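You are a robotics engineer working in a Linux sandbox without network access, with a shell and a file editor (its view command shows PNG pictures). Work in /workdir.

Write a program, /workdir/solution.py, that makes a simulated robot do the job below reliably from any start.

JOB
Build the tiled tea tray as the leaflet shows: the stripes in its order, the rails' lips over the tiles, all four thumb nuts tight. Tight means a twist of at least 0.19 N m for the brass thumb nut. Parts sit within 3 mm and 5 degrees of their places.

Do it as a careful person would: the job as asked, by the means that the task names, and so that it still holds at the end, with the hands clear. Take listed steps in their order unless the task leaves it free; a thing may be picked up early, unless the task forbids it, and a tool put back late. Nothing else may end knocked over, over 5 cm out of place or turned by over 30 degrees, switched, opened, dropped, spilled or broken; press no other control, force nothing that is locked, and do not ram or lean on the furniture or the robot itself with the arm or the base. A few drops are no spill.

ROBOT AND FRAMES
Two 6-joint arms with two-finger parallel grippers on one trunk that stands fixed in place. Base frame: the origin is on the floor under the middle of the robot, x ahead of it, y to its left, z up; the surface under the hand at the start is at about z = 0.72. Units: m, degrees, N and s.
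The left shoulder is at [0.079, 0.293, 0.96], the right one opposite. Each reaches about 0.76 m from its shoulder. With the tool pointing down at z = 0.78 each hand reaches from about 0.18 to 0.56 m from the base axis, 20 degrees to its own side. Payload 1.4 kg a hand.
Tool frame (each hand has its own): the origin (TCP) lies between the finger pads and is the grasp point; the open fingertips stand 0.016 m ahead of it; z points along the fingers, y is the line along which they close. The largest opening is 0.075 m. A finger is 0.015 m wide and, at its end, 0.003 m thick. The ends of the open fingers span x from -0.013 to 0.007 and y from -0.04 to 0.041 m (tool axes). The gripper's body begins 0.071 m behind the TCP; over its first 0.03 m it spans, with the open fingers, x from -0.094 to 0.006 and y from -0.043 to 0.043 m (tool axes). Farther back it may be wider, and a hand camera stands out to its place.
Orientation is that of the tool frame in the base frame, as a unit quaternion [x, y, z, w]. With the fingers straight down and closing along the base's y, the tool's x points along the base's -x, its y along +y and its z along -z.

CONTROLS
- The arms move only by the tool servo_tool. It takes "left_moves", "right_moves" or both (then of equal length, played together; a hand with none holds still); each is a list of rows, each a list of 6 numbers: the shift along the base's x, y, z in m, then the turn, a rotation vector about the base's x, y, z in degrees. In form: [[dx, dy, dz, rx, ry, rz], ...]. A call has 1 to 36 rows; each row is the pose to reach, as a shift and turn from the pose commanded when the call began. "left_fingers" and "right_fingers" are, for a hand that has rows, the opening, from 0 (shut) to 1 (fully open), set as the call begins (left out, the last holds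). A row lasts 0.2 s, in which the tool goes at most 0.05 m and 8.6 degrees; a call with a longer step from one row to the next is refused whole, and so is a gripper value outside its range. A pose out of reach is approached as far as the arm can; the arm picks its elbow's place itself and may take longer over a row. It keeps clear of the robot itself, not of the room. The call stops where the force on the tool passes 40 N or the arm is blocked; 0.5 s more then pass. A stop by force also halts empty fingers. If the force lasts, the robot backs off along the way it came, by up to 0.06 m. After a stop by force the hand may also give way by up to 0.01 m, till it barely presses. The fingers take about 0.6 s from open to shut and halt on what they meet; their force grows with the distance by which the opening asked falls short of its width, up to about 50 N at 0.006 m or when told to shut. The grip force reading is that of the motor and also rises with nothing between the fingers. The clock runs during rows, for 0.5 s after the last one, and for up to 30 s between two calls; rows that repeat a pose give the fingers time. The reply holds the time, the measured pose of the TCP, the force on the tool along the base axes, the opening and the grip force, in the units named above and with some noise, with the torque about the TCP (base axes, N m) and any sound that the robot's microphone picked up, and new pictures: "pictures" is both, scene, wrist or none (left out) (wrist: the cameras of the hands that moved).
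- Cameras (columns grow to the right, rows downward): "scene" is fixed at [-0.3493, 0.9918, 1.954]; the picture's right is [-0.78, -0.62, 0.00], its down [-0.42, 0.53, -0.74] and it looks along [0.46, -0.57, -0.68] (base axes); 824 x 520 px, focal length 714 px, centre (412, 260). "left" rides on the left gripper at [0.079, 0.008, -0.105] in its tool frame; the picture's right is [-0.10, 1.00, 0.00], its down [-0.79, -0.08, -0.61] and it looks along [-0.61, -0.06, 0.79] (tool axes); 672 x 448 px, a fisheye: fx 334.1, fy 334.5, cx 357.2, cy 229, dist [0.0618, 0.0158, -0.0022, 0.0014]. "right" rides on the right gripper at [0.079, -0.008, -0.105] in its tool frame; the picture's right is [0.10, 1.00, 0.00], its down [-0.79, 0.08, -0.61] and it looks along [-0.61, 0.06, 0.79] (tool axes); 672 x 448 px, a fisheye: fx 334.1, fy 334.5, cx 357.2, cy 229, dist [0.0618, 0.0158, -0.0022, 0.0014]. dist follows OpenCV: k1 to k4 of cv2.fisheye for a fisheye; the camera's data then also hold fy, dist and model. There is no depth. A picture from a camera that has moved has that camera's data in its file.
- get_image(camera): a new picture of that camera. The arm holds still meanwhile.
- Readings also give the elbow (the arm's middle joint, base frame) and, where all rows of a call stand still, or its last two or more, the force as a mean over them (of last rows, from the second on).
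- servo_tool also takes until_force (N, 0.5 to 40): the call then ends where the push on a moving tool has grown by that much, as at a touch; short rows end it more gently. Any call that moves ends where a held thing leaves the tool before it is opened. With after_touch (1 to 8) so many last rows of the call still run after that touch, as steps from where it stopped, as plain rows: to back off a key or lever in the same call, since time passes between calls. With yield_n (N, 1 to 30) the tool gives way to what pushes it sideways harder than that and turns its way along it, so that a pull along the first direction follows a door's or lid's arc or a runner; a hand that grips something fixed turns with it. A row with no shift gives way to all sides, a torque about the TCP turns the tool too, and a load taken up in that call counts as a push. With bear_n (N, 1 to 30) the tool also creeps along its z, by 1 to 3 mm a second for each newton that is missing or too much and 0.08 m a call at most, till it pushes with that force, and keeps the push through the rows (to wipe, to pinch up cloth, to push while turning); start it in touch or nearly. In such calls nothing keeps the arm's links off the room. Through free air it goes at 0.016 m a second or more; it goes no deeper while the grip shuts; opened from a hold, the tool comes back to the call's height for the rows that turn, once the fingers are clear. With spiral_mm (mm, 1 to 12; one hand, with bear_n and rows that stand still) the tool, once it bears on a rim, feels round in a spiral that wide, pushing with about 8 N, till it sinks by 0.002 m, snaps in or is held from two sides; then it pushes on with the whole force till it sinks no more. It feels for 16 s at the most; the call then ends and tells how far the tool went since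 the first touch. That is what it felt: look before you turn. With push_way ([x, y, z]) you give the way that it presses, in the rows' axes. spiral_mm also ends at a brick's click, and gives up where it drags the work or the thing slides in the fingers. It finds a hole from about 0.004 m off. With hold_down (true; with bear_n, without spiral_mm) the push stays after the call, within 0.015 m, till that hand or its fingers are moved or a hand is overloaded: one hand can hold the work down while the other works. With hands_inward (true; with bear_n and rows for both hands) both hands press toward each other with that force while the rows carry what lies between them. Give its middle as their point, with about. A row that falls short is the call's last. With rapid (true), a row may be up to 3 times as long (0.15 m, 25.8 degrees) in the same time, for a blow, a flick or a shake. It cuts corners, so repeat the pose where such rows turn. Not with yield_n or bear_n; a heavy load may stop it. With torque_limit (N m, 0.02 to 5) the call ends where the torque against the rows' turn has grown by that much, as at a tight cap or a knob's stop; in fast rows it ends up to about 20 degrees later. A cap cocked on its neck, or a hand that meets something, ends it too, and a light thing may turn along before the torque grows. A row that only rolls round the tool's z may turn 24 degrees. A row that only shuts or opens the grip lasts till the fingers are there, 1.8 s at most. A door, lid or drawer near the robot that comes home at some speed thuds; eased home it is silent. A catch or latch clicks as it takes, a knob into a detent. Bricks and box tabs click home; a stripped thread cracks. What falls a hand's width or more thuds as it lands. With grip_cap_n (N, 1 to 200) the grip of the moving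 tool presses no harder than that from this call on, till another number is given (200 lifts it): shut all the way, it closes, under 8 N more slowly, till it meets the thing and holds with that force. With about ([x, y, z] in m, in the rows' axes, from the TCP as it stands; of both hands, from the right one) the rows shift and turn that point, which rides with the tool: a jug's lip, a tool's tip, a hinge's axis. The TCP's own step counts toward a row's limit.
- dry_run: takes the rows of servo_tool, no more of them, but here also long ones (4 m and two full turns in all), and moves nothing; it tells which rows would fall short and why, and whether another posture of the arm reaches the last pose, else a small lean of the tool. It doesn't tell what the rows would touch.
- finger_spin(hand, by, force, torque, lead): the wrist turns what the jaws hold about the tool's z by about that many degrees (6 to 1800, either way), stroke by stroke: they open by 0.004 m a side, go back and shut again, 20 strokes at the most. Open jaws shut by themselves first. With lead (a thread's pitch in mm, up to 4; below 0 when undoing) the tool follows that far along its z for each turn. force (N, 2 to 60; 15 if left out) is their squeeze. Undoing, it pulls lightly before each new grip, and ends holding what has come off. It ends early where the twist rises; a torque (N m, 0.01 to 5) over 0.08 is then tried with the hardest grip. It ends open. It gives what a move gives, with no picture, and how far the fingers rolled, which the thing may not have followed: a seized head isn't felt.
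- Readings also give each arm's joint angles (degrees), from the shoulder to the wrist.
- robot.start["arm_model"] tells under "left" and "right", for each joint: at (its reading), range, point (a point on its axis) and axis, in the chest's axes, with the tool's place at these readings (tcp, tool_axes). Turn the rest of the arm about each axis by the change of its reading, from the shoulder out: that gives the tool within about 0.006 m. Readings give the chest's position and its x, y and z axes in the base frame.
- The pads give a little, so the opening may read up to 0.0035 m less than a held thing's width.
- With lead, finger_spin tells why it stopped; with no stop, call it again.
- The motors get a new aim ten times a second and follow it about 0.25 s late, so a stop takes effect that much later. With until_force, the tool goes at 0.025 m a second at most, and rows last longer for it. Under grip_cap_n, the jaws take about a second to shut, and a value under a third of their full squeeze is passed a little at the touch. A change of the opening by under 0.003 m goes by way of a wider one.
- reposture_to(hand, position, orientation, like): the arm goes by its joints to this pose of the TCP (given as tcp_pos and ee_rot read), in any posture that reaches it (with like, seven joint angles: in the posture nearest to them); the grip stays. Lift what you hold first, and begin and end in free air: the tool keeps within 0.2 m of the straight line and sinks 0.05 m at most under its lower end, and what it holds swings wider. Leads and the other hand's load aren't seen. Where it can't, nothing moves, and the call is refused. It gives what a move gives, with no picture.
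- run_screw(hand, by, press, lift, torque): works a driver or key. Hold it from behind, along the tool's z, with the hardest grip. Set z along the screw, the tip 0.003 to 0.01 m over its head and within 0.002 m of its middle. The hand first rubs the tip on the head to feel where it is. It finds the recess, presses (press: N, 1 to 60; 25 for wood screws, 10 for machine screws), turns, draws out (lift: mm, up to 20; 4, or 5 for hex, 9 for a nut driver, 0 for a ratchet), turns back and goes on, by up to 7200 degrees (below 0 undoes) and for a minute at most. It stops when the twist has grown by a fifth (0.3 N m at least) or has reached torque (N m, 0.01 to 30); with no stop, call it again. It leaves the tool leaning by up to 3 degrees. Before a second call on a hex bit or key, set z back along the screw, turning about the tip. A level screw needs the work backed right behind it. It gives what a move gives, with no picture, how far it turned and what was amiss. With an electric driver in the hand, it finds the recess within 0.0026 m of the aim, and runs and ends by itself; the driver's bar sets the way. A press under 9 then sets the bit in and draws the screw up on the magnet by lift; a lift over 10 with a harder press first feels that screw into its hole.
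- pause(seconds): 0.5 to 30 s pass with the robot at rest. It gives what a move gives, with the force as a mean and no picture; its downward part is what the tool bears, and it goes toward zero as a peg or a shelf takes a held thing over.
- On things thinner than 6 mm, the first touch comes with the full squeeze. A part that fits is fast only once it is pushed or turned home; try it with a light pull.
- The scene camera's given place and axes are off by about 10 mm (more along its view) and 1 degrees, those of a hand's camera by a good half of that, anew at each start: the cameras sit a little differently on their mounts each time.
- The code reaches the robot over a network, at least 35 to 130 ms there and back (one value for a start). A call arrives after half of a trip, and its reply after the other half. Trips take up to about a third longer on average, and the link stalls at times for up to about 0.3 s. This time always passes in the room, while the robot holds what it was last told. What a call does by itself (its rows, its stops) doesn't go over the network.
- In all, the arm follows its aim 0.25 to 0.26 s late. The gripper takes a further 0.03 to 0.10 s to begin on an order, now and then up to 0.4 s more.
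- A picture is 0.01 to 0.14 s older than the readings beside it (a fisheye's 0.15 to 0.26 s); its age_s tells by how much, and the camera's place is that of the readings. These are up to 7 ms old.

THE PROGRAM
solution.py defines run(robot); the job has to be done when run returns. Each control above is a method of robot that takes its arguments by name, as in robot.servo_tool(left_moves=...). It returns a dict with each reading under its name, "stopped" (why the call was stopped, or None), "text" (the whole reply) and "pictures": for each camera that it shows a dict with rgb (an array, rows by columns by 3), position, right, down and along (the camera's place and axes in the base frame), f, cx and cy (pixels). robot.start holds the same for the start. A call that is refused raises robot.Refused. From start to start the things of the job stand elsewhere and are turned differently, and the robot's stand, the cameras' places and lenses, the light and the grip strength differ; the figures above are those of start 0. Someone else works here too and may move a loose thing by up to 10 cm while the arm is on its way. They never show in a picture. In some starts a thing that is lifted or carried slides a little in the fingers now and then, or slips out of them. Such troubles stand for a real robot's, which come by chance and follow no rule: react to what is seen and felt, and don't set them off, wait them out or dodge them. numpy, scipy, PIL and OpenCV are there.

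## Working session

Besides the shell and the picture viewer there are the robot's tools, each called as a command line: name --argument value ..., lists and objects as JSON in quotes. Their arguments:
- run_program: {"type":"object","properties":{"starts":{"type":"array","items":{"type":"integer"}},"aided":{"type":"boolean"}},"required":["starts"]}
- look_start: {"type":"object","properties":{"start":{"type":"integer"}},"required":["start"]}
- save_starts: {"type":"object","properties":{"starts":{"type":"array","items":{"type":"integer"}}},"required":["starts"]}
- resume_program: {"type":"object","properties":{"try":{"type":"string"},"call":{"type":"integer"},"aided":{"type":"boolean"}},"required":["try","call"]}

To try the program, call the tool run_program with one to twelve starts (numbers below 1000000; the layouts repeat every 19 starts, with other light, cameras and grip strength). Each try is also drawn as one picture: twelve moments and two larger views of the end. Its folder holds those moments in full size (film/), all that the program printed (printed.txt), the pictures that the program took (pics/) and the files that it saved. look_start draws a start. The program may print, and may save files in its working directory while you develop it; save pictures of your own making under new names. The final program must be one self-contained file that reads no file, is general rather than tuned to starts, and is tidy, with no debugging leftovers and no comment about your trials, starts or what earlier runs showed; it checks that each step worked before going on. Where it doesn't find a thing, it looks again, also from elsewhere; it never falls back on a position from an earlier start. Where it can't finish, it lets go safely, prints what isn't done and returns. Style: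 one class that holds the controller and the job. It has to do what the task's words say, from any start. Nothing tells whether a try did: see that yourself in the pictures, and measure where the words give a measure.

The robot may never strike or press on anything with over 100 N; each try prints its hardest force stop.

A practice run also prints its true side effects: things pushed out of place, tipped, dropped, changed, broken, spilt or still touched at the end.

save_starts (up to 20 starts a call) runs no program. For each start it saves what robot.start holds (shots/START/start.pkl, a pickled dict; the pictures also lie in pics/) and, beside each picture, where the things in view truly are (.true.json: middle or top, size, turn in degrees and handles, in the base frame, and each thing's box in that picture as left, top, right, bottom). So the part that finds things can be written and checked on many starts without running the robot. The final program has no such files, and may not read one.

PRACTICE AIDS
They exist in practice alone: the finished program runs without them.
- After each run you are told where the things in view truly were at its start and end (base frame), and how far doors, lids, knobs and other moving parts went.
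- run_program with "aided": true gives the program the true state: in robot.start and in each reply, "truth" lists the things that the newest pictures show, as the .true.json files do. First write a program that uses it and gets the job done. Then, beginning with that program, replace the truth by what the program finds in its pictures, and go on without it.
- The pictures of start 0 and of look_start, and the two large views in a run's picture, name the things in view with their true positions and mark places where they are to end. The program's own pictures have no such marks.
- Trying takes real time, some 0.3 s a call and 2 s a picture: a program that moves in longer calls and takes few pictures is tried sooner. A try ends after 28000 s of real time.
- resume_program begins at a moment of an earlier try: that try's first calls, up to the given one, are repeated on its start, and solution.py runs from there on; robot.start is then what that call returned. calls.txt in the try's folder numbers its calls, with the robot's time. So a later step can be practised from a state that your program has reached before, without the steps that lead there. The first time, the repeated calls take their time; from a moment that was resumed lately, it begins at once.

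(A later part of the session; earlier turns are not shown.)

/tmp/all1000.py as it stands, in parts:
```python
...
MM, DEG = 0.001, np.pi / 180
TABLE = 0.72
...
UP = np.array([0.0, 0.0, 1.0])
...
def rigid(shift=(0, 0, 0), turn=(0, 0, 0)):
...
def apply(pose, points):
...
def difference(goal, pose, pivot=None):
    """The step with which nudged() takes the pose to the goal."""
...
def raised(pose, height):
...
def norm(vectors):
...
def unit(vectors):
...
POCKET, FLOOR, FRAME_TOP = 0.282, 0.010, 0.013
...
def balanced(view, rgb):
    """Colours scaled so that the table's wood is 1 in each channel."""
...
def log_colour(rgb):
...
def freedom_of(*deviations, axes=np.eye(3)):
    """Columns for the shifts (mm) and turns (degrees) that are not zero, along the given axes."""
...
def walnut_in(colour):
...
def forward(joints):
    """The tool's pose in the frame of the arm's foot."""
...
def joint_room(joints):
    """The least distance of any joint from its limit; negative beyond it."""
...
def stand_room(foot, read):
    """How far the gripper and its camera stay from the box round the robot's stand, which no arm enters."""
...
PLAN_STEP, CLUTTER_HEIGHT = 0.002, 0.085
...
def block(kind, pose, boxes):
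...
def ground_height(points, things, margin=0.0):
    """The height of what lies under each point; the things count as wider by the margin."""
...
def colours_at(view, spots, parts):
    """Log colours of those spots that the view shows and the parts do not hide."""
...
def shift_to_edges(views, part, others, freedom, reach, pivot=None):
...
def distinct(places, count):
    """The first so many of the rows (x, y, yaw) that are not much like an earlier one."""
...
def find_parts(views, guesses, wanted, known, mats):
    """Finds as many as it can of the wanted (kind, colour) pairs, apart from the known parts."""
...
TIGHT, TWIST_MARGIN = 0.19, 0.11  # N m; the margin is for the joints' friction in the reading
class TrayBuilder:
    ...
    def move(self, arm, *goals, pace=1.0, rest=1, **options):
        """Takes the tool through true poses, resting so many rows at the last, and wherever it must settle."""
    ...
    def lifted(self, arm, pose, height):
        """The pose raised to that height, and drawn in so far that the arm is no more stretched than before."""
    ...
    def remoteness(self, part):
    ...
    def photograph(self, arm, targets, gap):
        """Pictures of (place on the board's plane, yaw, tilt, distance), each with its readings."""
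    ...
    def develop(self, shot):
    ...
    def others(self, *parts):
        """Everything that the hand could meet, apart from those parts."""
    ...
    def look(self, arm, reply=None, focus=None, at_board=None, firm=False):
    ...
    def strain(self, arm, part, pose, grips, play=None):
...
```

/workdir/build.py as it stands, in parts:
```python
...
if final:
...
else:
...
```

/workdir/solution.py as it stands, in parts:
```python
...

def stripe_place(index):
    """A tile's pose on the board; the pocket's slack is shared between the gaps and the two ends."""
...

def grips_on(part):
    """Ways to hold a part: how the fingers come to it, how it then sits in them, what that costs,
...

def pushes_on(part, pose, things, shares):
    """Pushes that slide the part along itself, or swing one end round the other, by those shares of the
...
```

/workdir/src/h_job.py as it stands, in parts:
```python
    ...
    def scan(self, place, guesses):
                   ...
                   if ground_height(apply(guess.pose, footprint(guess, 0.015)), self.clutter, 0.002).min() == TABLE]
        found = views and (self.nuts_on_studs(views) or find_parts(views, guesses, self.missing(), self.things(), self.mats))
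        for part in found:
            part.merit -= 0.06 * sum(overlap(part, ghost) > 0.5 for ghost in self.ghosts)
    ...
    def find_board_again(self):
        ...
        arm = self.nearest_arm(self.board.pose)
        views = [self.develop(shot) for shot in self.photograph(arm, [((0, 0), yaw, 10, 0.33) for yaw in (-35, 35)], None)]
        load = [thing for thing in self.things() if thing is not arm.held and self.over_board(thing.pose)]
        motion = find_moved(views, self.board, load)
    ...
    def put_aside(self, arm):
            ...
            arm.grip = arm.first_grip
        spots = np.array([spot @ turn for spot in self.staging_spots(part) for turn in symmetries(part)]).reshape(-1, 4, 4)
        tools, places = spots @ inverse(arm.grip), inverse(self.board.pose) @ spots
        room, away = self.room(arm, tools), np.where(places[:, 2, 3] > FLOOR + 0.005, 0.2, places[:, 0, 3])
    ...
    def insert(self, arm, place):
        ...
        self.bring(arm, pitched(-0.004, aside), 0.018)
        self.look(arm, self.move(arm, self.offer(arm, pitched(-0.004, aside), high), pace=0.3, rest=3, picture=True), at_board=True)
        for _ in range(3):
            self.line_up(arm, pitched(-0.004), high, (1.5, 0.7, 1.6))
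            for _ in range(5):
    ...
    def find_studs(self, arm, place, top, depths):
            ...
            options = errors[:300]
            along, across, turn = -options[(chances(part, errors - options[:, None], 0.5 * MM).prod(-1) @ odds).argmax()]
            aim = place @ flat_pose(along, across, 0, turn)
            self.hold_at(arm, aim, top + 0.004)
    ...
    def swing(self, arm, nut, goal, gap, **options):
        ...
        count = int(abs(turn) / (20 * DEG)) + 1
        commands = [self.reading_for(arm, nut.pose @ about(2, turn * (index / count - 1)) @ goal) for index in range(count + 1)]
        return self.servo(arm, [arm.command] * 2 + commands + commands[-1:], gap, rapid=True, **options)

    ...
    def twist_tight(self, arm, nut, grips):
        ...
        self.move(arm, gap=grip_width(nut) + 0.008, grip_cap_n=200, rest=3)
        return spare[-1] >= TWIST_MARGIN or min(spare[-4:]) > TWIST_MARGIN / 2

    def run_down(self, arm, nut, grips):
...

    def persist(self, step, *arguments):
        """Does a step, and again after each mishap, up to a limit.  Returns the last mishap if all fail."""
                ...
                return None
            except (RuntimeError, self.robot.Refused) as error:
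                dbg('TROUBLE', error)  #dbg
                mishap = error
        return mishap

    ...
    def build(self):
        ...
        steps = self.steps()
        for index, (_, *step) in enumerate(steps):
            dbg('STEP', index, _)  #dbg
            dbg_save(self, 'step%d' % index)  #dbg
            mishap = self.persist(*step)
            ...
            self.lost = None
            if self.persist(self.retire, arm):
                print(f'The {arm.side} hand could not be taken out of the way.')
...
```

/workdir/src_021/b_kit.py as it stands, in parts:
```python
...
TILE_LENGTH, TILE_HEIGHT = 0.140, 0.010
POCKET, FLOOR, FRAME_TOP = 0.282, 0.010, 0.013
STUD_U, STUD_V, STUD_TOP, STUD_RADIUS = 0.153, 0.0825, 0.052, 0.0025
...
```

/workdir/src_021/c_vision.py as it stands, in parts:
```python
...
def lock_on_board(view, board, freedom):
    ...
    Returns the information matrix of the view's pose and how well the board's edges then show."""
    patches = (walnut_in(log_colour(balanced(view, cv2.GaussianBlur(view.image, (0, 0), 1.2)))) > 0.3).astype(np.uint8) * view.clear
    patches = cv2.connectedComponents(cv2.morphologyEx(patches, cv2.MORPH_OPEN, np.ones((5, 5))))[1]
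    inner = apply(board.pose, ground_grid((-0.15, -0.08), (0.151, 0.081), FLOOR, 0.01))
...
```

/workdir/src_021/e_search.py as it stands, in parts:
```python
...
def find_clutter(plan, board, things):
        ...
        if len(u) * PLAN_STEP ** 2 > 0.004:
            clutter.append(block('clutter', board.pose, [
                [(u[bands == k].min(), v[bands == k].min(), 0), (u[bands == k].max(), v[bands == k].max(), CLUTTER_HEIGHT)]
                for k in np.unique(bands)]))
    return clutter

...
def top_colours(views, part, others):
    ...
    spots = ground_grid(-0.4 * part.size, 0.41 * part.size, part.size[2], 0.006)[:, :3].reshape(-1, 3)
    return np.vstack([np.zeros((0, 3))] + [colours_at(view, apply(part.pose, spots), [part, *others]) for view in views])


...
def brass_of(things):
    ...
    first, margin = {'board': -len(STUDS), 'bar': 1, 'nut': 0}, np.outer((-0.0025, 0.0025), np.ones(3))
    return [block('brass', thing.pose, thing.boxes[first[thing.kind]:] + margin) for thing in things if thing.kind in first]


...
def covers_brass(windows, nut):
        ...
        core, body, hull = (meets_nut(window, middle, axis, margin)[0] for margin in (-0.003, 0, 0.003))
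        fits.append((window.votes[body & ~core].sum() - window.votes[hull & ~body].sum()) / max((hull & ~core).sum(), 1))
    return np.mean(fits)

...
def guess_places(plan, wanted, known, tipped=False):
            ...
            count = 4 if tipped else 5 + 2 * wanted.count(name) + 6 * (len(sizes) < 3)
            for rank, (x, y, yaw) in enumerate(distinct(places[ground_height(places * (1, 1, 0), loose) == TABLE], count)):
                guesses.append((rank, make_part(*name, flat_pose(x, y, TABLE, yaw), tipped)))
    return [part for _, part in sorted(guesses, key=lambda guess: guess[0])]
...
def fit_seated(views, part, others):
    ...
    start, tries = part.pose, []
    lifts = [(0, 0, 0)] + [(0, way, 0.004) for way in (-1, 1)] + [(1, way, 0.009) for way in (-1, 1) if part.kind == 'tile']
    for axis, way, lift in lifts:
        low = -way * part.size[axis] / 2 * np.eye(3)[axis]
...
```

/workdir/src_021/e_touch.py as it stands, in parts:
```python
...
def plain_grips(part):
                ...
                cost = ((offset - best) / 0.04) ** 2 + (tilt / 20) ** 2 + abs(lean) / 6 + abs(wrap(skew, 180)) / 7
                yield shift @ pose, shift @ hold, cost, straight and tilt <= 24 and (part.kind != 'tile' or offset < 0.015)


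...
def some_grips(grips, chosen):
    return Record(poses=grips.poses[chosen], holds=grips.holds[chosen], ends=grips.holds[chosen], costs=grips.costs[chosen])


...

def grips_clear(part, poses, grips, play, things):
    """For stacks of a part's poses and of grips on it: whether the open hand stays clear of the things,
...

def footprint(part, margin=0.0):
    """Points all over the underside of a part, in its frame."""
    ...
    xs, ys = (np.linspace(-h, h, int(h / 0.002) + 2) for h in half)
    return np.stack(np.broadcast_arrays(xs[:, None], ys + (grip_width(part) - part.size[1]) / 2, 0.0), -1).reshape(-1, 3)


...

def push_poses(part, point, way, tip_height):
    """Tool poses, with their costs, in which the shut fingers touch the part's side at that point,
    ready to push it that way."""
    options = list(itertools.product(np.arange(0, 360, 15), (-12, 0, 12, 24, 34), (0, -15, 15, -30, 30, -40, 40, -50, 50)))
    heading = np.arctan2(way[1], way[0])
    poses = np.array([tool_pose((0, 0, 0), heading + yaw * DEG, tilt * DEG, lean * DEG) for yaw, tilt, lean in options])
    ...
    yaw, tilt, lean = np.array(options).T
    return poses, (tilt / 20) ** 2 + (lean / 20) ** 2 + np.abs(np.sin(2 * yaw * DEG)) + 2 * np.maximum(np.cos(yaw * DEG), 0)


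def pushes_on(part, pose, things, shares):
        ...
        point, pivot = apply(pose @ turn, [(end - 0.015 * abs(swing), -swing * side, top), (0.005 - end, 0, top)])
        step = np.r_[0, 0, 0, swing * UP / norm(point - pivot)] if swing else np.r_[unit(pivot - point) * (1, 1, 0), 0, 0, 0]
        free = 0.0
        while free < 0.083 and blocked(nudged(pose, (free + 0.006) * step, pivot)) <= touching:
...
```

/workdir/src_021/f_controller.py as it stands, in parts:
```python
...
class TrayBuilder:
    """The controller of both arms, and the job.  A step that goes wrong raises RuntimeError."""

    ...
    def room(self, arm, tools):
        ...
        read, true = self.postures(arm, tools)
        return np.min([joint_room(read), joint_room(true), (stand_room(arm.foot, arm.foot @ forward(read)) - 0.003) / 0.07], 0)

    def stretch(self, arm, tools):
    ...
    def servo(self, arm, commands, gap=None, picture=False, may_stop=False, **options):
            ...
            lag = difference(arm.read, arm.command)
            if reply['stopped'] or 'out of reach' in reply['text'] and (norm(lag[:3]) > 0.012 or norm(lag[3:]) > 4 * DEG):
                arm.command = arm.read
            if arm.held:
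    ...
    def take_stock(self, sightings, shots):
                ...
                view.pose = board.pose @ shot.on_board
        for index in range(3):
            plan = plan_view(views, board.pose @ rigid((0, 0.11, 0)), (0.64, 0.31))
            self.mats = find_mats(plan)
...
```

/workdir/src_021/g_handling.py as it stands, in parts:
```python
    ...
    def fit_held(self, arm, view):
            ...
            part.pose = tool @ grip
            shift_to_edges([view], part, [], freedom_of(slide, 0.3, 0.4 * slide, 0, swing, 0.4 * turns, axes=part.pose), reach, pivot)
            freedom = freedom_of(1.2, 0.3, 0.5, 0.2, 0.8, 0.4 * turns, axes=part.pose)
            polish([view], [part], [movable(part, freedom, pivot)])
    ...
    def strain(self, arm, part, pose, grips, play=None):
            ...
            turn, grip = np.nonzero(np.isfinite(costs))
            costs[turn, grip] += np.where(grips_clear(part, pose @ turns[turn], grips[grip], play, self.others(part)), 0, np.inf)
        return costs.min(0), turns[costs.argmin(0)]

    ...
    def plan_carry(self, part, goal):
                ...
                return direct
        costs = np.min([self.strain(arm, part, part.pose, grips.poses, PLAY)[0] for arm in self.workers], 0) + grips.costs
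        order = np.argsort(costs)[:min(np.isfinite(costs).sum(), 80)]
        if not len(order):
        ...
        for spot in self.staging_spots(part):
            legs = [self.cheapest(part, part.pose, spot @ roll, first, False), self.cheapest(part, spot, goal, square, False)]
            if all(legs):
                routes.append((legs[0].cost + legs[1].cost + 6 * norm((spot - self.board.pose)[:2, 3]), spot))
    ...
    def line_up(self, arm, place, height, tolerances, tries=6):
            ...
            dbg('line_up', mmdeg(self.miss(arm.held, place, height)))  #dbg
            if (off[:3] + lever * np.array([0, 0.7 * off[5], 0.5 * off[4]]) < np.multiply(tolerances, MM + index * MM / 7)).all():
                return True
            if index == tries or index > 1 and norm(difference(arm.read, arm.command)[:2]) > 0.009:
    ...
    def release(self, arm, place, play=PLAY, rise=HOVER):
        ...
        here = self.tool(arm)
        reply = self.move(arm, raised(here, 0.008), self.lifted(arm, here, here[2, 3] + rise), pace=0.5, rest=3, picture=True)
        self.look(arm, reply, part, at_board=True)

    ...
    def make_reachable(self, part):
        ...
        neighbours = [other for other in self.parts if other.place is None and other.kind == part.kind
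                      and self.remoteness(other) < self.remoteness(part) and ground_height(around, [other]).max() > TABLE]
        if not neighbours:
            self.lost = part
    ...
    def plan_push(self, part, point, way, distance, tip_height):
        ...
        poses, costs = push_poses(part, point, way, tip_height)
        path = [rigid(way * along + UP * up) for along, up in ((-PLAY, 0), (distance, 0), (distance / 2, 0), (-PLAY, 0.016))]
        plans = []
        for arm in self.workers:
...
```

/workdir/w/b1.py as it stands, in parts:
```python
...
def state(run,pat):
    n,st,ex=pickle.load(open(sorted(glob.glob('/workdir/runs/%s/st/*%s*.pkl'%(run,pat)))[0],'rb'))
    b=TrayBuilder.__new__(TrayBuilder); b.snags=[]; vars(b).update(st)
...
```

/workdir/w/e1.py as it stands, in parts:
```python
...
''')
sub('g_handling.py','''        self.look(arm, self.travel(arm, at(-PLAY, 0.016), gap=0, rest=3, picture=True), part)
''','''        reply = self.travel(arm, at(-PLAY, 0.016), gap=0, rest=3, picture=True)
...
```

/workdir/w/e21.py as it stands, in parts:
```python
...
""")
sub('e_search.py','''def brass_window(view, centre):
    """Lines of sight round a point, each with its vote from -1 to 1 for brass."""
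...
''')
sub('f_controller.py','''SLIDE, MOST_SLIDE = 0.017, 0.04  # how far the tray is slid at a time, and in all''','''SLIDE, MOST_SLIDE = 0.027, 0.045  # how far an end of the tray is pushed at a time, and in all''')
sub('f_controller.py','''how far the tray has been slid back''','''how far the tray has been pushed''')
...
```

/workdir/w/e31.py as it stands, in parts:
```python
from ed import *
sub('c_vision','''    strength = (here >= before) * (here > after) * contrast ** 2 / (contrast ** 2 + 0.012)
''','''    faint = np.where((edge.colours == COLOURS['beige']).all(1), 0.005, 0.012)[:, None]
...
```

```bash
cd /workdir/w; cp -r ../src ../src_pre_tidy; cat > e24.py <<'EOF'
from ed import *
sub('b_kit', 'POCKET, FLOOR, FRAME_TOP = 0.282, 0.010, 0.013', "FLOOR, FRAME_TOP = 0.010, 0.013  # heights of the board's pocket and of the frame round it")
sub('c_vision', "    patches = (walnut_in(log_colour(balanced(view, cv2.GaussianBlur(view.image, (0, 0), 1.2)))) > 0.3).astype(np.uint8) * view.clear\n",
 "    colour = log_colour(balanced(view, cv2.GaussianBlur(view.image, (0, 0), 1.2)))\n    patches = (walnut_in(colour) > 0.3).astype(np.uint8) * view.clear\n")
sub('e_search', """            clutter.append(block('clutter', board.pose, [
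                [(u[bands == k].min(), v[bands == k].min(), 0), (u[bands == k].max(), v[bands == k].max(), CLUTTER_HEIGHT)]
                for k in np.unique(bands)]))
""", """            rows = [np.c_[u, v][bands == band] for band in np.unique(bands)]
            boxes = [[(*row.min(0), 0), (*row.max(0), CLUTTER_HEIGHT)] for row in rows]
            clutter.append(block('clutter', board.pose, boxes))
""")
sub('e_search', "    return np.vstack([np.zeros((0, 3))] + [colours_at(view, apply(part.pose, spots), [part, *others]) for view in views])\n",
 "    rows = [colours_at(view, apply(part.pose, spots), [part, *others]) for view in views]\n    return np.vstack([np.zeros((0, 3)), *rows])\n")
sub('e_search', "thing.boxes[first[thing.kind]:] + margin) for thing in things", "thing.boxes[first[thing.kind]:] + margin)\n            for thing in things")
sub('e_search', "        fits.append((window.votes[body & ~core].sum() - window.votes[hull & ~body].sum()) / max((hull & ~core).sum(), 1))\n",
 "        inside, outside = window.votes[body & ~core].sum(), window.votes[hull & ~body].sum()\n        fits.append((inside - outside) / max((hull & ~core).sum(), 1))\n")
sub('e_search', "            for rank, (x, y, yaw) in enumerate(distinct(places[ground_height(places * (1, 1, 0), loose) == TABLE], count)):\n",
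 "            vacant = places[ground_height(places * (1, 1, 0), loose) == TABLE]\n            for rank, (x, y, yaw) in enumerate(distinct(vacant, count)):\n")
sub('e_search', " + [(1, way, 0.009) for way in (-1, 1) if part.kind == 'tile']\n", "\n    lifts += [(1, way, 0.009) for way in (-1, 1) if part.kind == 'tile']\n")
sub('e_touch', "                yield shift @ pose, shift @ hold, cost, straight and tilt <= 24 and (part.kind != 'tile' or offset < 0.015)\n",
 "                square = straight and tilt <= 24 and (part.kind != 'tile' or offset < 0.015)\n                yield shift @ pose, shift @ hold, cost, square\n")
sub('e_touch', "    return Record(poses=grips.poses[chosen], holds=grips.holds[chosen], ends=grips.holds[chosen], costs=grips.costs[chosen])\n",
 "    holds = grips.holds[chosen]\n    return Record(poses=grips.poses[chosen], holds=holds, ends=holds, costs=grips.costs[chosen])\n")
sub('e_touch', "    return np.stack(np.broadcast_arrays(xs[:, None], ys + (grip_width(part) - part.size[1]) / 2, 0.0), -1).reshape(-1, 3)\n",
 "    aside = (grip_width(part) - part.size[1]) / 2\n    return np.stack(np.broadcast_arrays(xs[:, None], ys + aside, 0.0), -1).reshape(-1, 3)\n")
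sub('e_touch', "(-12, 0, 12, 24, 34), (0, -15,", "(-12, 0, 12, 24, 34),\n                                     (0, -15,")
sub('e_touch', "    return poses, (tilt / 20) ** 2 + (lean / 20) ** 2 + np.abs(np.sin(2 * yaw * DEG)) + 2 * np.maximum(np.cos(yaw * DEG), 0)\n",
 "    costs = (tilt / 20) ** 2 + (lean / 20) ** 2 + np.abs(np.sin(2 * yaw * DEG)) + 2 * np.maximum(np.cos(yaw * DEG), 0)\n    return poses, costs\n")
sub('e_touch', "        step = np.r_[0, 0, 0, swing * UP / norm(point - pivot)] if swing else np.r_[unit(pivot - point) * (1, 1, 0), 0, 0, 0]\n",
 "        step = (np.r_[0, 0, 0, swing * UP / norm(point - pivot)] if swing\n                else np.r_[unit(pivot - point) * (1, 1, 0), 0, 0, 0])\n")
sub('e_touch', "def push_poses(part, point, way, tip_height):\n    \"\"\"Tool poses, with their costs, in which the shut fingers touch the part's side", "def push_poses(point, way, tip_height):\n    \"\"\"Tool poses, with their costs, in which the shut fingers touch a part's side")
sub('g_handling', "push_poses(part, point,", "push_poses(point,")
f='/workdir/src/e_touch.py'; s=open(f).read(); i=s.index('def grips_clear'); j=s.index('def footprint'); open(f,'w').write(s[:i]+s[i:j].replace('turned','askew')+s[j:])
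sub('g_handling', """        for index in range(3):
            step = difference(grasp""", """        for _ in range(3):
            step = difference(grasp""")
sub('f_controller', "        return np.min([joint_room(read), joint_room(true), (stand_room(arm.foot, arm.foot @ forward(read)) - 0.003) / 0.07], 0)\n",
 "        from_stand = (stand_room(arm.foot, arm.foot @ forward(read)) - 0.003) / 0.07\n        return np.min([joint_room(read), joint_room(true), from_stand], 0)\n")
sub('f_controller', "            if reply['stopped'] or 'out of reach' in reply['text'] and (norm(lag[:3]) > 0.012 or norm(lag[3:]) > 4 * DEG):\n",
 "            far_behind = norm(lag[:3]) > 0.012 or norm(lag[3:]) > 4 * DEG\n            if reply['stopped'] or far_behind and 'out of reach' in reply['text']:\n")
sub('g_handling', "            shift_to_edges([view], part, [], freedom_of(slide, 0.3, 0.4 * slide, 0, swing, 0.4 * turns, axes=part.pose), reach, pivot)\n",
 "            freedom = freedom_of(slide, 0.3, 0.4 * slide, 0, swing, 0.4 * turns, axes=part.pose)\n            shift_to_edges([view], part, [], freedom, reach, pivot)\n")
sub('g_handling', "            costs[turn, grip] += np.where(grips_clear(part, pose @ turns[turn], grips[grip], play, self.others(part)), 0, np.inf)\n",
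 "            clear = grips_clear(part, pose @ turns[turn], grips[grip], play, self.others(part))\n            costs[turn, grip] += np.where(clear, 0, np.inf)\n")
sub('g_handling', "        costs = np.min([self.strain(arm, part, part.pose, grips.poses, PLAY)[0] for arm in self.workers], 0) + grips.costs\n",
 "        strains = [self.strain(arm, part, part.pose, grips.poses, PLAY)[0] for arm in self.workers]\n        costs = np.min(strains, 0) + grips.costs\n")
sub('g_handling', "first, False), self.cheapest(part, spot, goal, square, False)]", "first, False),\n                    self.cheapest(part, spot, goal, square, False)]")
sub('g_handling', "            if (off[:3] + lever * np.array([0, 0.7 * off[5], 0.5 * off[4]]) < np.multiply(tolerances, MM + index * MM / 7)).all():\n",
 "            at_ends = off[:3] + lever * np.array([0, 0.7 * off[5], 0.5 * off[4]])\n            if (at_ends < np.multiply(tolerances, MM + index * MM / 7)).all():\n")
sub('g_handling', "        reply = self.move(arm, raised(here, 0.008), self.lifted(arm, here, here[2, 3] + rise), pace=0.5, rest=3, picture=True)\n",
 "        above = self.lifted(arm, here, here[2, 3] + rise)\n        reply = self.move(arm, raised(here, 0.008), above, pace=0.5, rest=3, picture=True)\n")
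sub('g_handling', "< self.remoteness(part) and ground_height(around", "< self.remoteness(part)\n                      and ground_height(around")
sub('g_handling', "[rigid(way * along + UP * up) for along, up in ((-PLAY, 0)", "[rigid(way * along + UP * up)\n                for along, up in ((-PLAY, 0)")
sub('h_job', "(self.nuts_on_studs(views) or find_parts(", "(self.nuts_on_studs(views)\n                           or find_parts(")
sub('h_job', "        views = [self.develop(shot) for shot in self.photograph(arm, [((0, 0), yaw, 10, 0.33) for yaw in (-35, 35)], None)]\n",
 "        shots = self.photograph(arm, [((0, 0), yaw, 10, 0.33) for yaw in (-35, 35)], None)\n        views = [self.develop(shot) for shot in shots]\n")
sub('h_job', "        spots = np.array([spot @ turn for spot in self.staging_spots(part) for turn in symmetries(part)]).reshape(-1, 4, 4)\n",
 "        spots = np.reshape([spot @ symmetries(part) for spot in self.staging_spots(part)], (-1, 4, 4))\n")
sub('h_job', "        self.look(arm, self.move(arm, self.offer(arm, pitched(-0.004, aside), high), pace=0.3, rest=3, picture=True), at_board=True)\n",
 "        reply = self.move(arm, self.offer(arm, pitched(-0.004, aside), high), pace=0.3, rest=3, picture=True)\n        self.look(arm, reply, at_board=True)\n")
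sub('h_job', "            along, across, turn = -options[(chances(part, errors - options[:, None], 0.5 * MM).prod(-1) @ odds).argmax()]\n",
 "            prospects = chances(part, errors - options[:, None], 0.5 * MM).prod(-1) @ odds\n            along, across, turn = -options[prospects.argmax()]\n")
sub('h_job', "(index / count - 1)) @ goal) for index in range(count + 1)]", "(index / count - 1)) @ goal)\n                    for index in range(count + 1)]")
sub('h_job', "except (RuntimeError, self.robot.Refused) as error:", "except (RuntimeError, ValueError, self.robot.Refused) as error:")
sub('f_controller', '''"""The controller of both arms, and the job.  A step that goes wrong raises RuntimeError."""''',
 '''"""The controller of both arms, and the job.  A step that goes wrong raises RuntimeError,
    or ValueError if a fit to the pictures breaks down."""''')
EOF
python e24.py; cd ..; python build.py --final; python w/lint.py; grep -n "push_poses" src/*.py w/mock2.py; cat src/z_dev.py | sed -n 1,109p | grep -n "class\|def \|raise\|except" ; cat w/x12.py; cat w/mock2.py
```

```text
2672 lines
long Counter() 0
unused method __init__
unused fn run
fields unread []
trailing 0
src/e_touch.py:147:def push_poses(point, way, tip_height):
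src/g_handling.py:368:        poses, costs = push_poses(point, way, tip_height)
11:def _fmt(a):
17:def dbg(*a):
23:def mmdeg(step): return np.asarray(step) / np.repeat([MM, DEG], 3)
24:def name_of(p): return (p.kind + '-' + p.colour if getattr(p, 'colour', None) else p.kind) + '-TIPPED' * p.tipped
25:def where(p): return np.r_[p[:3, 3] * 1000, yaw_of(p) / DEG]
28:def dbg_servo(self, arm, reply):
34:def dbg_plan(part, plan):
40:def _carry_on(self, indices):
45:        if m: raise m
49:def dbg_look(self, arm, view, old, focus, near, share, firm):
62:def dbg_fit(m): dbg('fit rms', len(m), np.sqrt((mmdeg(m) ** 2).mean(0)) * 10, '(x0.1)')
65:def dbg_save(self, name, *extra):
72:class _Spy:
73:    def __init__(self, robot):
78:    def keep(self, name, k, r):
85:    def __getattr__(self, name):
86:        def call(**k):
94:def run(robot):
106:    except Exception:
_keep, _persist = _Spy.keep, TrayBuilder.persist
_S.begun = 0
def _capped(self, name, k, r):
    _keep(self, name, k, r)
    if _S.t > 2400 or _S.t - _S.begun > 700: raise SystemError('time cap')
def _timed(self, *a):
    _S.begun = _S.t
    return _persist(self, *a)
_Spy.keep, TrayBuilder.persist = _capped, _timed
"mock on a cached survey: python mock2.py RUN [steps]"
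from mock import *
import mock
def cworld(run):
    st,_,_=pickle.load(open('/workdir/cache/%s.pkl'%run,'rb'))
    b=TrayBuilder.__new__(TrayBuilder); vars(b).update(st); b.lost=None; b.ghosts=[]; b.snags=[]; b.slid=0.
    for i,p in enumerate(b.parts):
        b.parts[i]=make_part(p.kind,p.colour,p.pose)
    for k,name in enumerate(b.missing()):
        print('missing',name)
        b.parts.append(make_part(*name,pose=b.board.pose@flat_pose(.25 if name[0]!='tile' else -.05,-.13-.04*k,0,0)))
    for p in b.parts: p.merit=.8
    for a in b.arms.values(): a.sure_fix=a.fix=np.eye(4)
    b.board=make_part('board',pose=b.board.pose); b.robot=Mock(b); return b
if __name__=='__main__':
    S.log=True
    b=cworld(sys.argv[1]); t=time.time()
    try: b.carry_on(eval(sys.argv[2]) if len(sys.argv)>2 else range(1,22))
    except Exception as e: print('FAILED',repr(e))
    finally: print('calls',b.robot.n,'pics',b.robot.pics,'sim',b.robot.t,'cpu',time.time()-t)
```

```bash
cd /workdir/w; cat mock.py | head -70; cat d3.py; (OMP_NUM_THREADS=1 timeout 250 python mock2.py 017_start115 2>&1 | tail -4)
```

```text
"kinematic stand-in: checks control flow and planning only.  python w/mock.py world.pkl [steps] [quiet]"
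from lib import *
import lib
G=vars(lib)
class Mock:
    class Refused(Exception): pass
    def __init__(s,b): s.b=b; s.cmd={k:a.command for k,a in b.arms.items()}; s.gap={k:a.gap for k,a in b.arms.items()}; s.t=0; s.n=0; s.pics=0
    def reply(s,text='',pic=None,stopped=None):
        r=dict(stopped=stopped,text=text,t=s.t,pictures={})
        for k,P in s.cmd.items():
            v=cv2.Rodrigues(P[:3,:3])[0].ravel(); a=norm(v)
            r[k+'_tcp_pos']=P[:3,3]; r[k+'_ee_rot']=np.r_[unit(v)*np.sin(a/2),np.cos(a/2)]; r[k+'_finger_gap']=s.gap[k]; r[k+'_force']=[0,0,0]; r[k+'_moment']=[0,0,.4*(.02<s.gap[k]<.026)]; r[k+'_finger_force']=0
            if pic: r['pictures'][k]=dict(rgb=np.full((448,672,3),128,np.uint8),f=334.,fy=334.,cx=336,cy=224,dist=[.06,.015,0,0])
        s.n+=1; s.pics+=bool(pic); S.calls=s.n; S.t=s.t
        return r
    def servo_tool(s,**k):
        stopped=None
        for side in SIDES:
            rows=k.get(side+'_moves')
            if rows is None: continue
            assert 0<len(rows)<=36
            P0=prev=s.cmd[side]; m=3 if k.get('rapid') else 1
            for row in rows:
                P=nudged(P0,np.array(row)*np.repeat([1,DEG],3)); d=difference(P,prev); prev=P
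                if norm(d[:3])>.05*m or norm(d[3:])>8.6*DEG*m: raise s.Refused('step %s'%mmdeg(d))
                arm=s.b.arms[side]
                if joint_room(backward(inverse(arm.foot)@P))<-8.1*DEG: print('OOR row')
                tool=true_tool(arm.foot,arm.errors,P)
                if CHECK and not arm.held and not hand_clear((arm.fix@tool)[None],min(s.gap[side],k.get(side+'_fingers',1)*.075)+.003*(s.gap[side]>.01),[t for t in s.b.others() if t.kind!='nut' and t.kind!='tile' or 0])[0]: print('HIT?',s.n,where(tool))
            s.cmd[side]=P; s.t+=.2*len(rows)+.6
            if side+'_fingers' in k:
                g=k[side+'_fingers']*.075; tool=true_tool(arm.foot,arm.errors,P); tip=apply(arm.fix@tool,(0,0,TIP-.002))
                if side+'_fingers' in k and len(rows)>2: tip0=apply(arm.fix@true_tool(arm.foot,arm.errors,P0),(0,0,TIP-.002))
                else: tip0=tip
                for p in s.b.parts:
                    q=apply(inverse(p.pose),tip0)
                    if abs(q[0])<p.size[0]/2 and abs(q[1])<.006 and 0<q[2]<p.size[2] and s.gap[side]>grip_width(p)-.002:
                        g=max(g,grip_width(p)-.0007)
                        if k.get('torque_limit') and p.kind=='nut':
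                            z=(s.b.board.pose@p.place)[2,3]; p.pose=raised(p.pose,-min(.0006,p.pose[2,3]-z))
                            if p.pose[2,3]-z<1e-4: stopped='torque'
                s.gap[side]=g
            elif k.get('torque_limit'): stopped='torque'
        return s.reply(pic=k.get('pictures'),stopped=stopped)
CHECK=os.environ.get('CHECK')
def fit_loose(views,part,*a,**k): return .8
def fit_seated(views,part,others):
    if part.kind!='tile': part.pose=others[0].pose@part.place
    return .8
def polish(views,parts,free,*a,**k): return np.eye(sum(f[1].shape[1] for f in free))
G.update(clearness=lambda *a:.8,fit_loose=fit_loose,fit_seated=fit_seated,register=lambda *a:.8,polish=polish,shift_to_edges=lambda *a,**k:None,measure=lambda *a:None,dbg_look=lambda *a:None,dbg_servo=lambda *a:None,mask_hand=lambda *a:None,mask_part=lambda *a:None)
def _again(self,part): part.pose=resting_pose(part,*part.pose[:2,3],yaw_of(part.pose),self.others(part))
TrayBuilder.find_again=_again
def world(path):
    st=pickle.load(open(path,'rb')); st=st[1] if isinstance(st,tuple) else st
    b=TrayBuilder.__new__(TrayBuilder); vars(b).update(st); b.lost=None; b.ghosts=[]; b.snags=[]
    for i,p in enumerate(b.parts):
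        b.parts[i]=make_part(p.kind,p.colour,p.pose); b.parts[i].place=getattr(p,'place',None)
    for a in b.arms.values(): a.sure_fix=a.fix=np.eye(4)
    b.board=make_part('board',pose=b.board.pose); b.robot=Mock(b); return b
if __name__=='__main__':
    S.log=True
    b=world(sys.argv[1]); t=time.time()
    try: b.carry_on(eval(sys.argv[2]) if len(sys.argv)>2 else range(1,22))
    finally: print('calls',b.robot.n,'pics',b.robot.pics,'sim',b.robot.t,'cpu',time.time()-t)
from b1 import *
for g in sys.argv[1:]:
  for d in sorted(glob.glob('/workdir/runs/'+g)):
    run=os.path.basename(d)
    try: b,(sightings,shots)=state(run,'shots'); old,_=state(run,'step1.')
    except Exception as e:
        try: b,(sightings,shots)=state(run,'shots'); old,_=state(run,'step1')
        except Exception as e: print(run,e); continue
    t=time.time(); b.take_stock(sightings,shots)
    diff=[]
    for p in b.parts:
        q=min([q for q in old.parts if (q.kind,q.colour)==(p.kind,p.colour)],key=lambda q:norm((q.pose-p.pose)[:3,3]))
        dd=norm((q.pose-p.pose)[:3,3])*1000
        if dd>2.5 or doubtful(p): diff.append((name_of(p),round(dd),round(float(p.merit),2)))
    print(run,len(old.parts),len(b.parts),diff,'clutter',len(b.clutter),'%.0fs'%(time.time()-t),flush=True)
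 461 1013.0 NUT 0.80 [0.0 0.0] 0.00
 466 1020.4 TWIST idle 0.03 [37.0]
 468 1023.2 NUT 0.80 [0.0 0.0] 0.00
calls 468 pics 239 sim 1023.2000000000005 cpu 48.28187394142151
```

```bash
cd /workdir/w; cat > d7.py <<'EOF'
import glob,pickle,numpy as np,sys
def load(d):
    g={'__name__':'x'}; exec(''.join(open(f).read() for f in sorted(glob.glob('/workdir/%s/[a-z]_*.py'%d))),g); return g
def state(g,run,pat):
    n,st,ex=pickle.load(open(sorted(glob.glob('/workdir/runs/%s/st/*%s*.pkl'%(run,pat)))[0],'rb'))
    b=g['TrayBuilder'].__new__(g['TrayBuilder']); vars(b).update(st); return b,ex
out=[]
for d in ('src_pre_tidy','src'):
    g=load(d); r=[]
    b,(sightings,shots)=state(g,'021_start147','shots'); views,plan=b.take_stock(sightings,shots)
    r.append(np.array([p.pose for p in b.parts])); r+=[c.boxes for c in b.clutter]
    tile=[p for p in b.parts if p.kind=='tile'][0]; nut=[p for p in b.parts if p.kind=='nut'][0]; rail=[p for p in b.parts if p.kind=='rail'][0]
    for p in (tile,nut,rail):
        ps=g['pushes_on'](p,p.pose,b.others(p),(0.5,1)); r.append(np.array([q.pose for q in ps]))
        pl=b.plan_push(p,*ps[0].stroke); r.append(pl.pose if pl else np.zeros(1))
        pc=b.plan_carry(p,b.board.pose@g['stripe_place'](9)); r.append(pc.grip if pc else np.zeros(1))
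        r.append(g['footprint'](p,.003))
    r.append(np.array(g['fit_seated'](views[:6],tile,[]))); r.append(tile.pose)
    arm=b.arms['left']; arm.held=tile; arm.grip=arm.first_grip=g['inverse'](g['grips_on'](tile).poses[5]); got=[]
    b.stage=lambda a,p:got.append(p); b.put_aside(arm); r.append(got[0])
    b.staging_spots=lambda p:[]; b.put_back=lambda a:got.append(np.ones(1)); b.put_aside(arm); r.append(got[1])
    out.append(r)
print(len(out[0]),len(out[1]),[float(np.abs(a-b).max()) for a,b in zip(*out)])
EOF
OMP_NUM_THREADS=1 python d7.py 2>&1 | tail -3; cd ..; python build.py --final; cp -r src src_022; cp solution.py solution_022.py; grep -n -i "start \|trial\|run 0\|earlier\|debug\|todo\|print(" solution.py
```

```text
19 19 [0.0, 0.0, 0.0, 0.0, 0.0, 0.0, 0.0, 0.0, 0.0, 0.0, 0.0, 0.0, 0.0, 0.0, 0.0, 0.0, 0.0, 0.0, 0.0]
2672 lines
112:NUT_START = 0.0057  # how high over its seat a nut meets the thread
297:    start = points @ frames[:, :3, :3].transpose(0, 2, 1) + frames[:, None, :3, 3]
298:    ray = (frames[:, :3, :3] @ eye + frames[:, :3, 3])[:, None] - start + 1e-9
447:                for (thing, freedom, pivot, _), start in zip(free, starts):
450:                        rows[:, start:start + freedom.shape[1]] = sign * response(edge, pivot) @ freedom
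454:        for (thing, freedom, pivot, origin), start in zip(free, starts):
455:            thing.pose = nudged(origin, freedom @ total[start:start + freedom.shape[1]], pivot)
1119:    """The first so many of the rows (x, y, yaw) that are not much like an earlier one."""
1244:        part.pose = start @ nudged(np.eye(4), np.r_[0, 0, 0, turn], low)
1383:def footprint(part, margin=0.0):
1394:    spots = footprint(part, 0.009)
1430:    outline, pushes = footprint(part, 0.004)[::3], []
1850:                start = nudged(expected, freedom_of(5, 5, 2, 0.5, 0.5, 1) @ random.normal(size=6), pivot)
2092:        around = apply(part.pose, footprint(part, 0.035))
2228:                   if ground_height(apply(guess.pose, footprint(guess, 0.015)), self.clutter, 0.002).min() == TABLE]
2361:        crowding = [apply(inverse(self.board.pose) @ other.pose, footprint(other))[:, 0].max()
2572:        start = nut.pose @ grips[max(len(grips) // 2 - 4, 0)]
2661:                print(f'Gave up, as {mishap}.  Not done:', ', '.join(name for name, *_ in steps[index:]))
2664:            print('The tray is built.')
2668:                print(f'The {arm.side} hand could not be taken out of the way.')
```

```bash
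cd /workdir; ls runs/021_start153; sed -n '523,527p' runs/021_start153/calls.txt | cut -c1-600; ls runs/021_start153/pics | wc -l; ls runs/021_start153/pics | tail -4; cat runs/021_start153/printed.txt | tail -5
```

```text
calls.txt
film
film.png
log.txt
looks.pkl
pics
printed.txt
replies.pkl
solution.py
st
523 1135.0 s servo_tool
524 1136.3 s servo_tool
525 1137.7 s servo_tool
526 1139.1 s servo_tool
527 1140.7 s servo_tool
934
972_right.json
972_right.png
980_right.json
980_right.png
The tray is built.
calls 916 t 2129.0 wall 5238 cpu 182
```

```bash
cd /workdir/w; sed -n 40,46p ../src/z_dev.py; cat > e25.py <<'EOF'
from ed import *
sub('h_job', """        return spare[-1] >= TWIST_MARGIN or min(spare[-4:]) > TWIST_MARGIN / 2
""", """        tight = spare[-1] >= TWIST_MARGIN or min(spare[-4:]) > TWIST_MARGIN / 2
        if tight:
            print(f'A nut is tight, at {TIGHT + spare[-1]:.2f} N m.')
        return tight
""")
sub('h_job', "def persist(self, step, *arguments):", "def persist(self, name, step, *arguments):")
sub('h_job', """                mishap = error
""", """                print(f'Trouble with {name}: {error}.')
                mishap = error
""")
sub('h_job', """        for index, (_, *step) in enumerate(steps):
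            dbg('STEP', index, _)  #dbg
""", """        for index, step in enumerate(steps):
            dbg('STEP', index, step[0])  #dbg
""")
sub('h_job', "self.persist(self.retire, arm)", "self.persist(f'the {arm.side} hand', self.retire, arm)")
EOF
python e25.py; sed -i 's/self.steps()\[i\]\[1:\]/self.steps()[i]/' ../src/z_dev.py; sed -n 40,46p ../src/z_dev.py
```

```text
def _carry_on(self, indices):
    for index in indices:
        name, *step = self.steps()[index]
        dbg('STEP', index, name); dbg_save(self, 'step%d' % index)
        m = self.persist(*step)
        if m: raise m
TrayBuilder.carry_on = _carry_on
def _carry_on(self, indices):
    for index in indices:
        name, *step = self.steps()[index]
        dbg('STEP', index, name); dbg_save(self, 'step%d' % index)
        m = self.persist(*step)
        if m: raise m
TrayBuilder.carry_on = _carry_on
```

```bash
cd /workdir/w; sed -i 's/m = self.persist(\*step)/m = self.persist(name, *step)/' ../src/z_dev.py; cat > mock3.py <<'EOF'
from mock2 import *
S.log=False
b=cworld(sys.argv[1]); b.survey=lambda:None
TrayBuilder.build(b)
print(b.robot.n,[a.parked for a in b.workers])
EOF
OMP_NUM_THREADS=1 timeout 250 python mock3.py 017_start115 2>&1 | grep -v "^ *[0-9]" | tail; cd ..; python build.py --final; python w/lint.py; rm -rf src_022; cp -r src src_022; cp solution.py solution_022.py; tail -62 solution.py; ls; df -h /workdir | tail -1
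```

```text
A nut is tight, at 0.37 N m.
A nut is tight, at 0.37 N m.
A nut is tight, at 0.37 N m.
A nut is tight, at 0.37 N m.
The tray is built.
2676 lines
long Counter() 0
unused method __init__
unused fn run
fields unread []
trailing 0
        reply = self.travel(arm, raised(nut.pose @ middle, 0.016), gap=grip_width(nut) + 2 * PLAY, rest=3, picture=True)
        self.gauge_nut(arm, nut, reply)
        if nut.merit < 0.3 and not nut.sure:
            self.lost = nut
            raise RuntimeError('a nut has left its stud')
        self.move(arm, nut.pose @ middle, pace=0.3)
        self.run_down(arm, nut, grips)
        self.gauge_nut(arm, nut, self.move(arm, raised(self.tool(arm), HOVER), pace=0.4, rest=3, picture=True))
        nut.play = 0.3

    # ------------------------------------------------------------ the job

    def steps(self):
        """The leaflet's steps: what each one is, and the method and arguments that do it."""
        steps = [('the survey of the kit', self.survey)]
        steps += [(f'tile {index + 1}', self.lay_tile, index) for index in range(len(STRIPES))]
        steps += [('the check of the tiles', self.check_tiles)]
        steps += [(f'the {name} rail', self.thread, 'rail', flat_pose(0, v * STUD_V, FRAME_TOP, np.pi * (v > 0)))
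                  for name, v in (('front', -1), ('back', 1))]
        steps += [(f'the {name} bar', self.thread, 'bar', flat_pose(u * STUD_U, 0, FRAME_TOP + RAIL_HEIGHT, np.pi / 2))
                  for name, u in (('left', -1), ('right', 1))]
        return steps + [(f'nut {index + 1}', self.screw, seat) for index, seat in enumerate(NUT_SEATS)]

    def persist(self, name, step, *arguments):
        """Does a step, and again after each mishap, up to a limit.  Returns the last mishap if all fail."""
        mishap = None
        for _ in range(ATTEMPTS):
            try:
                if mishap:
                    self.recover()
                step(*arguments)
                return None
            except (RuntimeError, ValueError, self.robot.Refused) as error:
                print(f'Trouble with {name}: {error}.')
                mishap = error
        return mishap

    def retire(self, arm):
        """Lays down what the hand still holds, and takes it out of the way."""
        self.withdraw(arm)
        if arm.held:
            self.put_back(arm)
        self.park(arm)

    def build(self):
        """Does the job, or as much of it as can be done, and ends with the hands empty and clear."""
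        steps = self.steps()
        for index, step in enumerate(steps):
            mishap = self.persist(*step)
            if mishap:
                print(f'Gave up, as {mishap}.  Not done:', ', '.join(name for name, *_ in steps[index:]))
                break
        else:
            print('The tray is built.')
        for arm in self.workers:
            self.lost = None
            if self.persist(f'the {arm.side} hand', self.retire, arm):
                print(f'The {arm.side} hand could not be taken out of the way.')


def run(robot):
    TrayBuilder(robot).build()
build.py
cache
pics
runs
shots
solution.py
solution_022.py
src
src_017
src_019
src_020
src_021
src_022
src_ctx5
src_pre_tidy
start0
w
/dev/vda        252G   14G   68G  17% /
```

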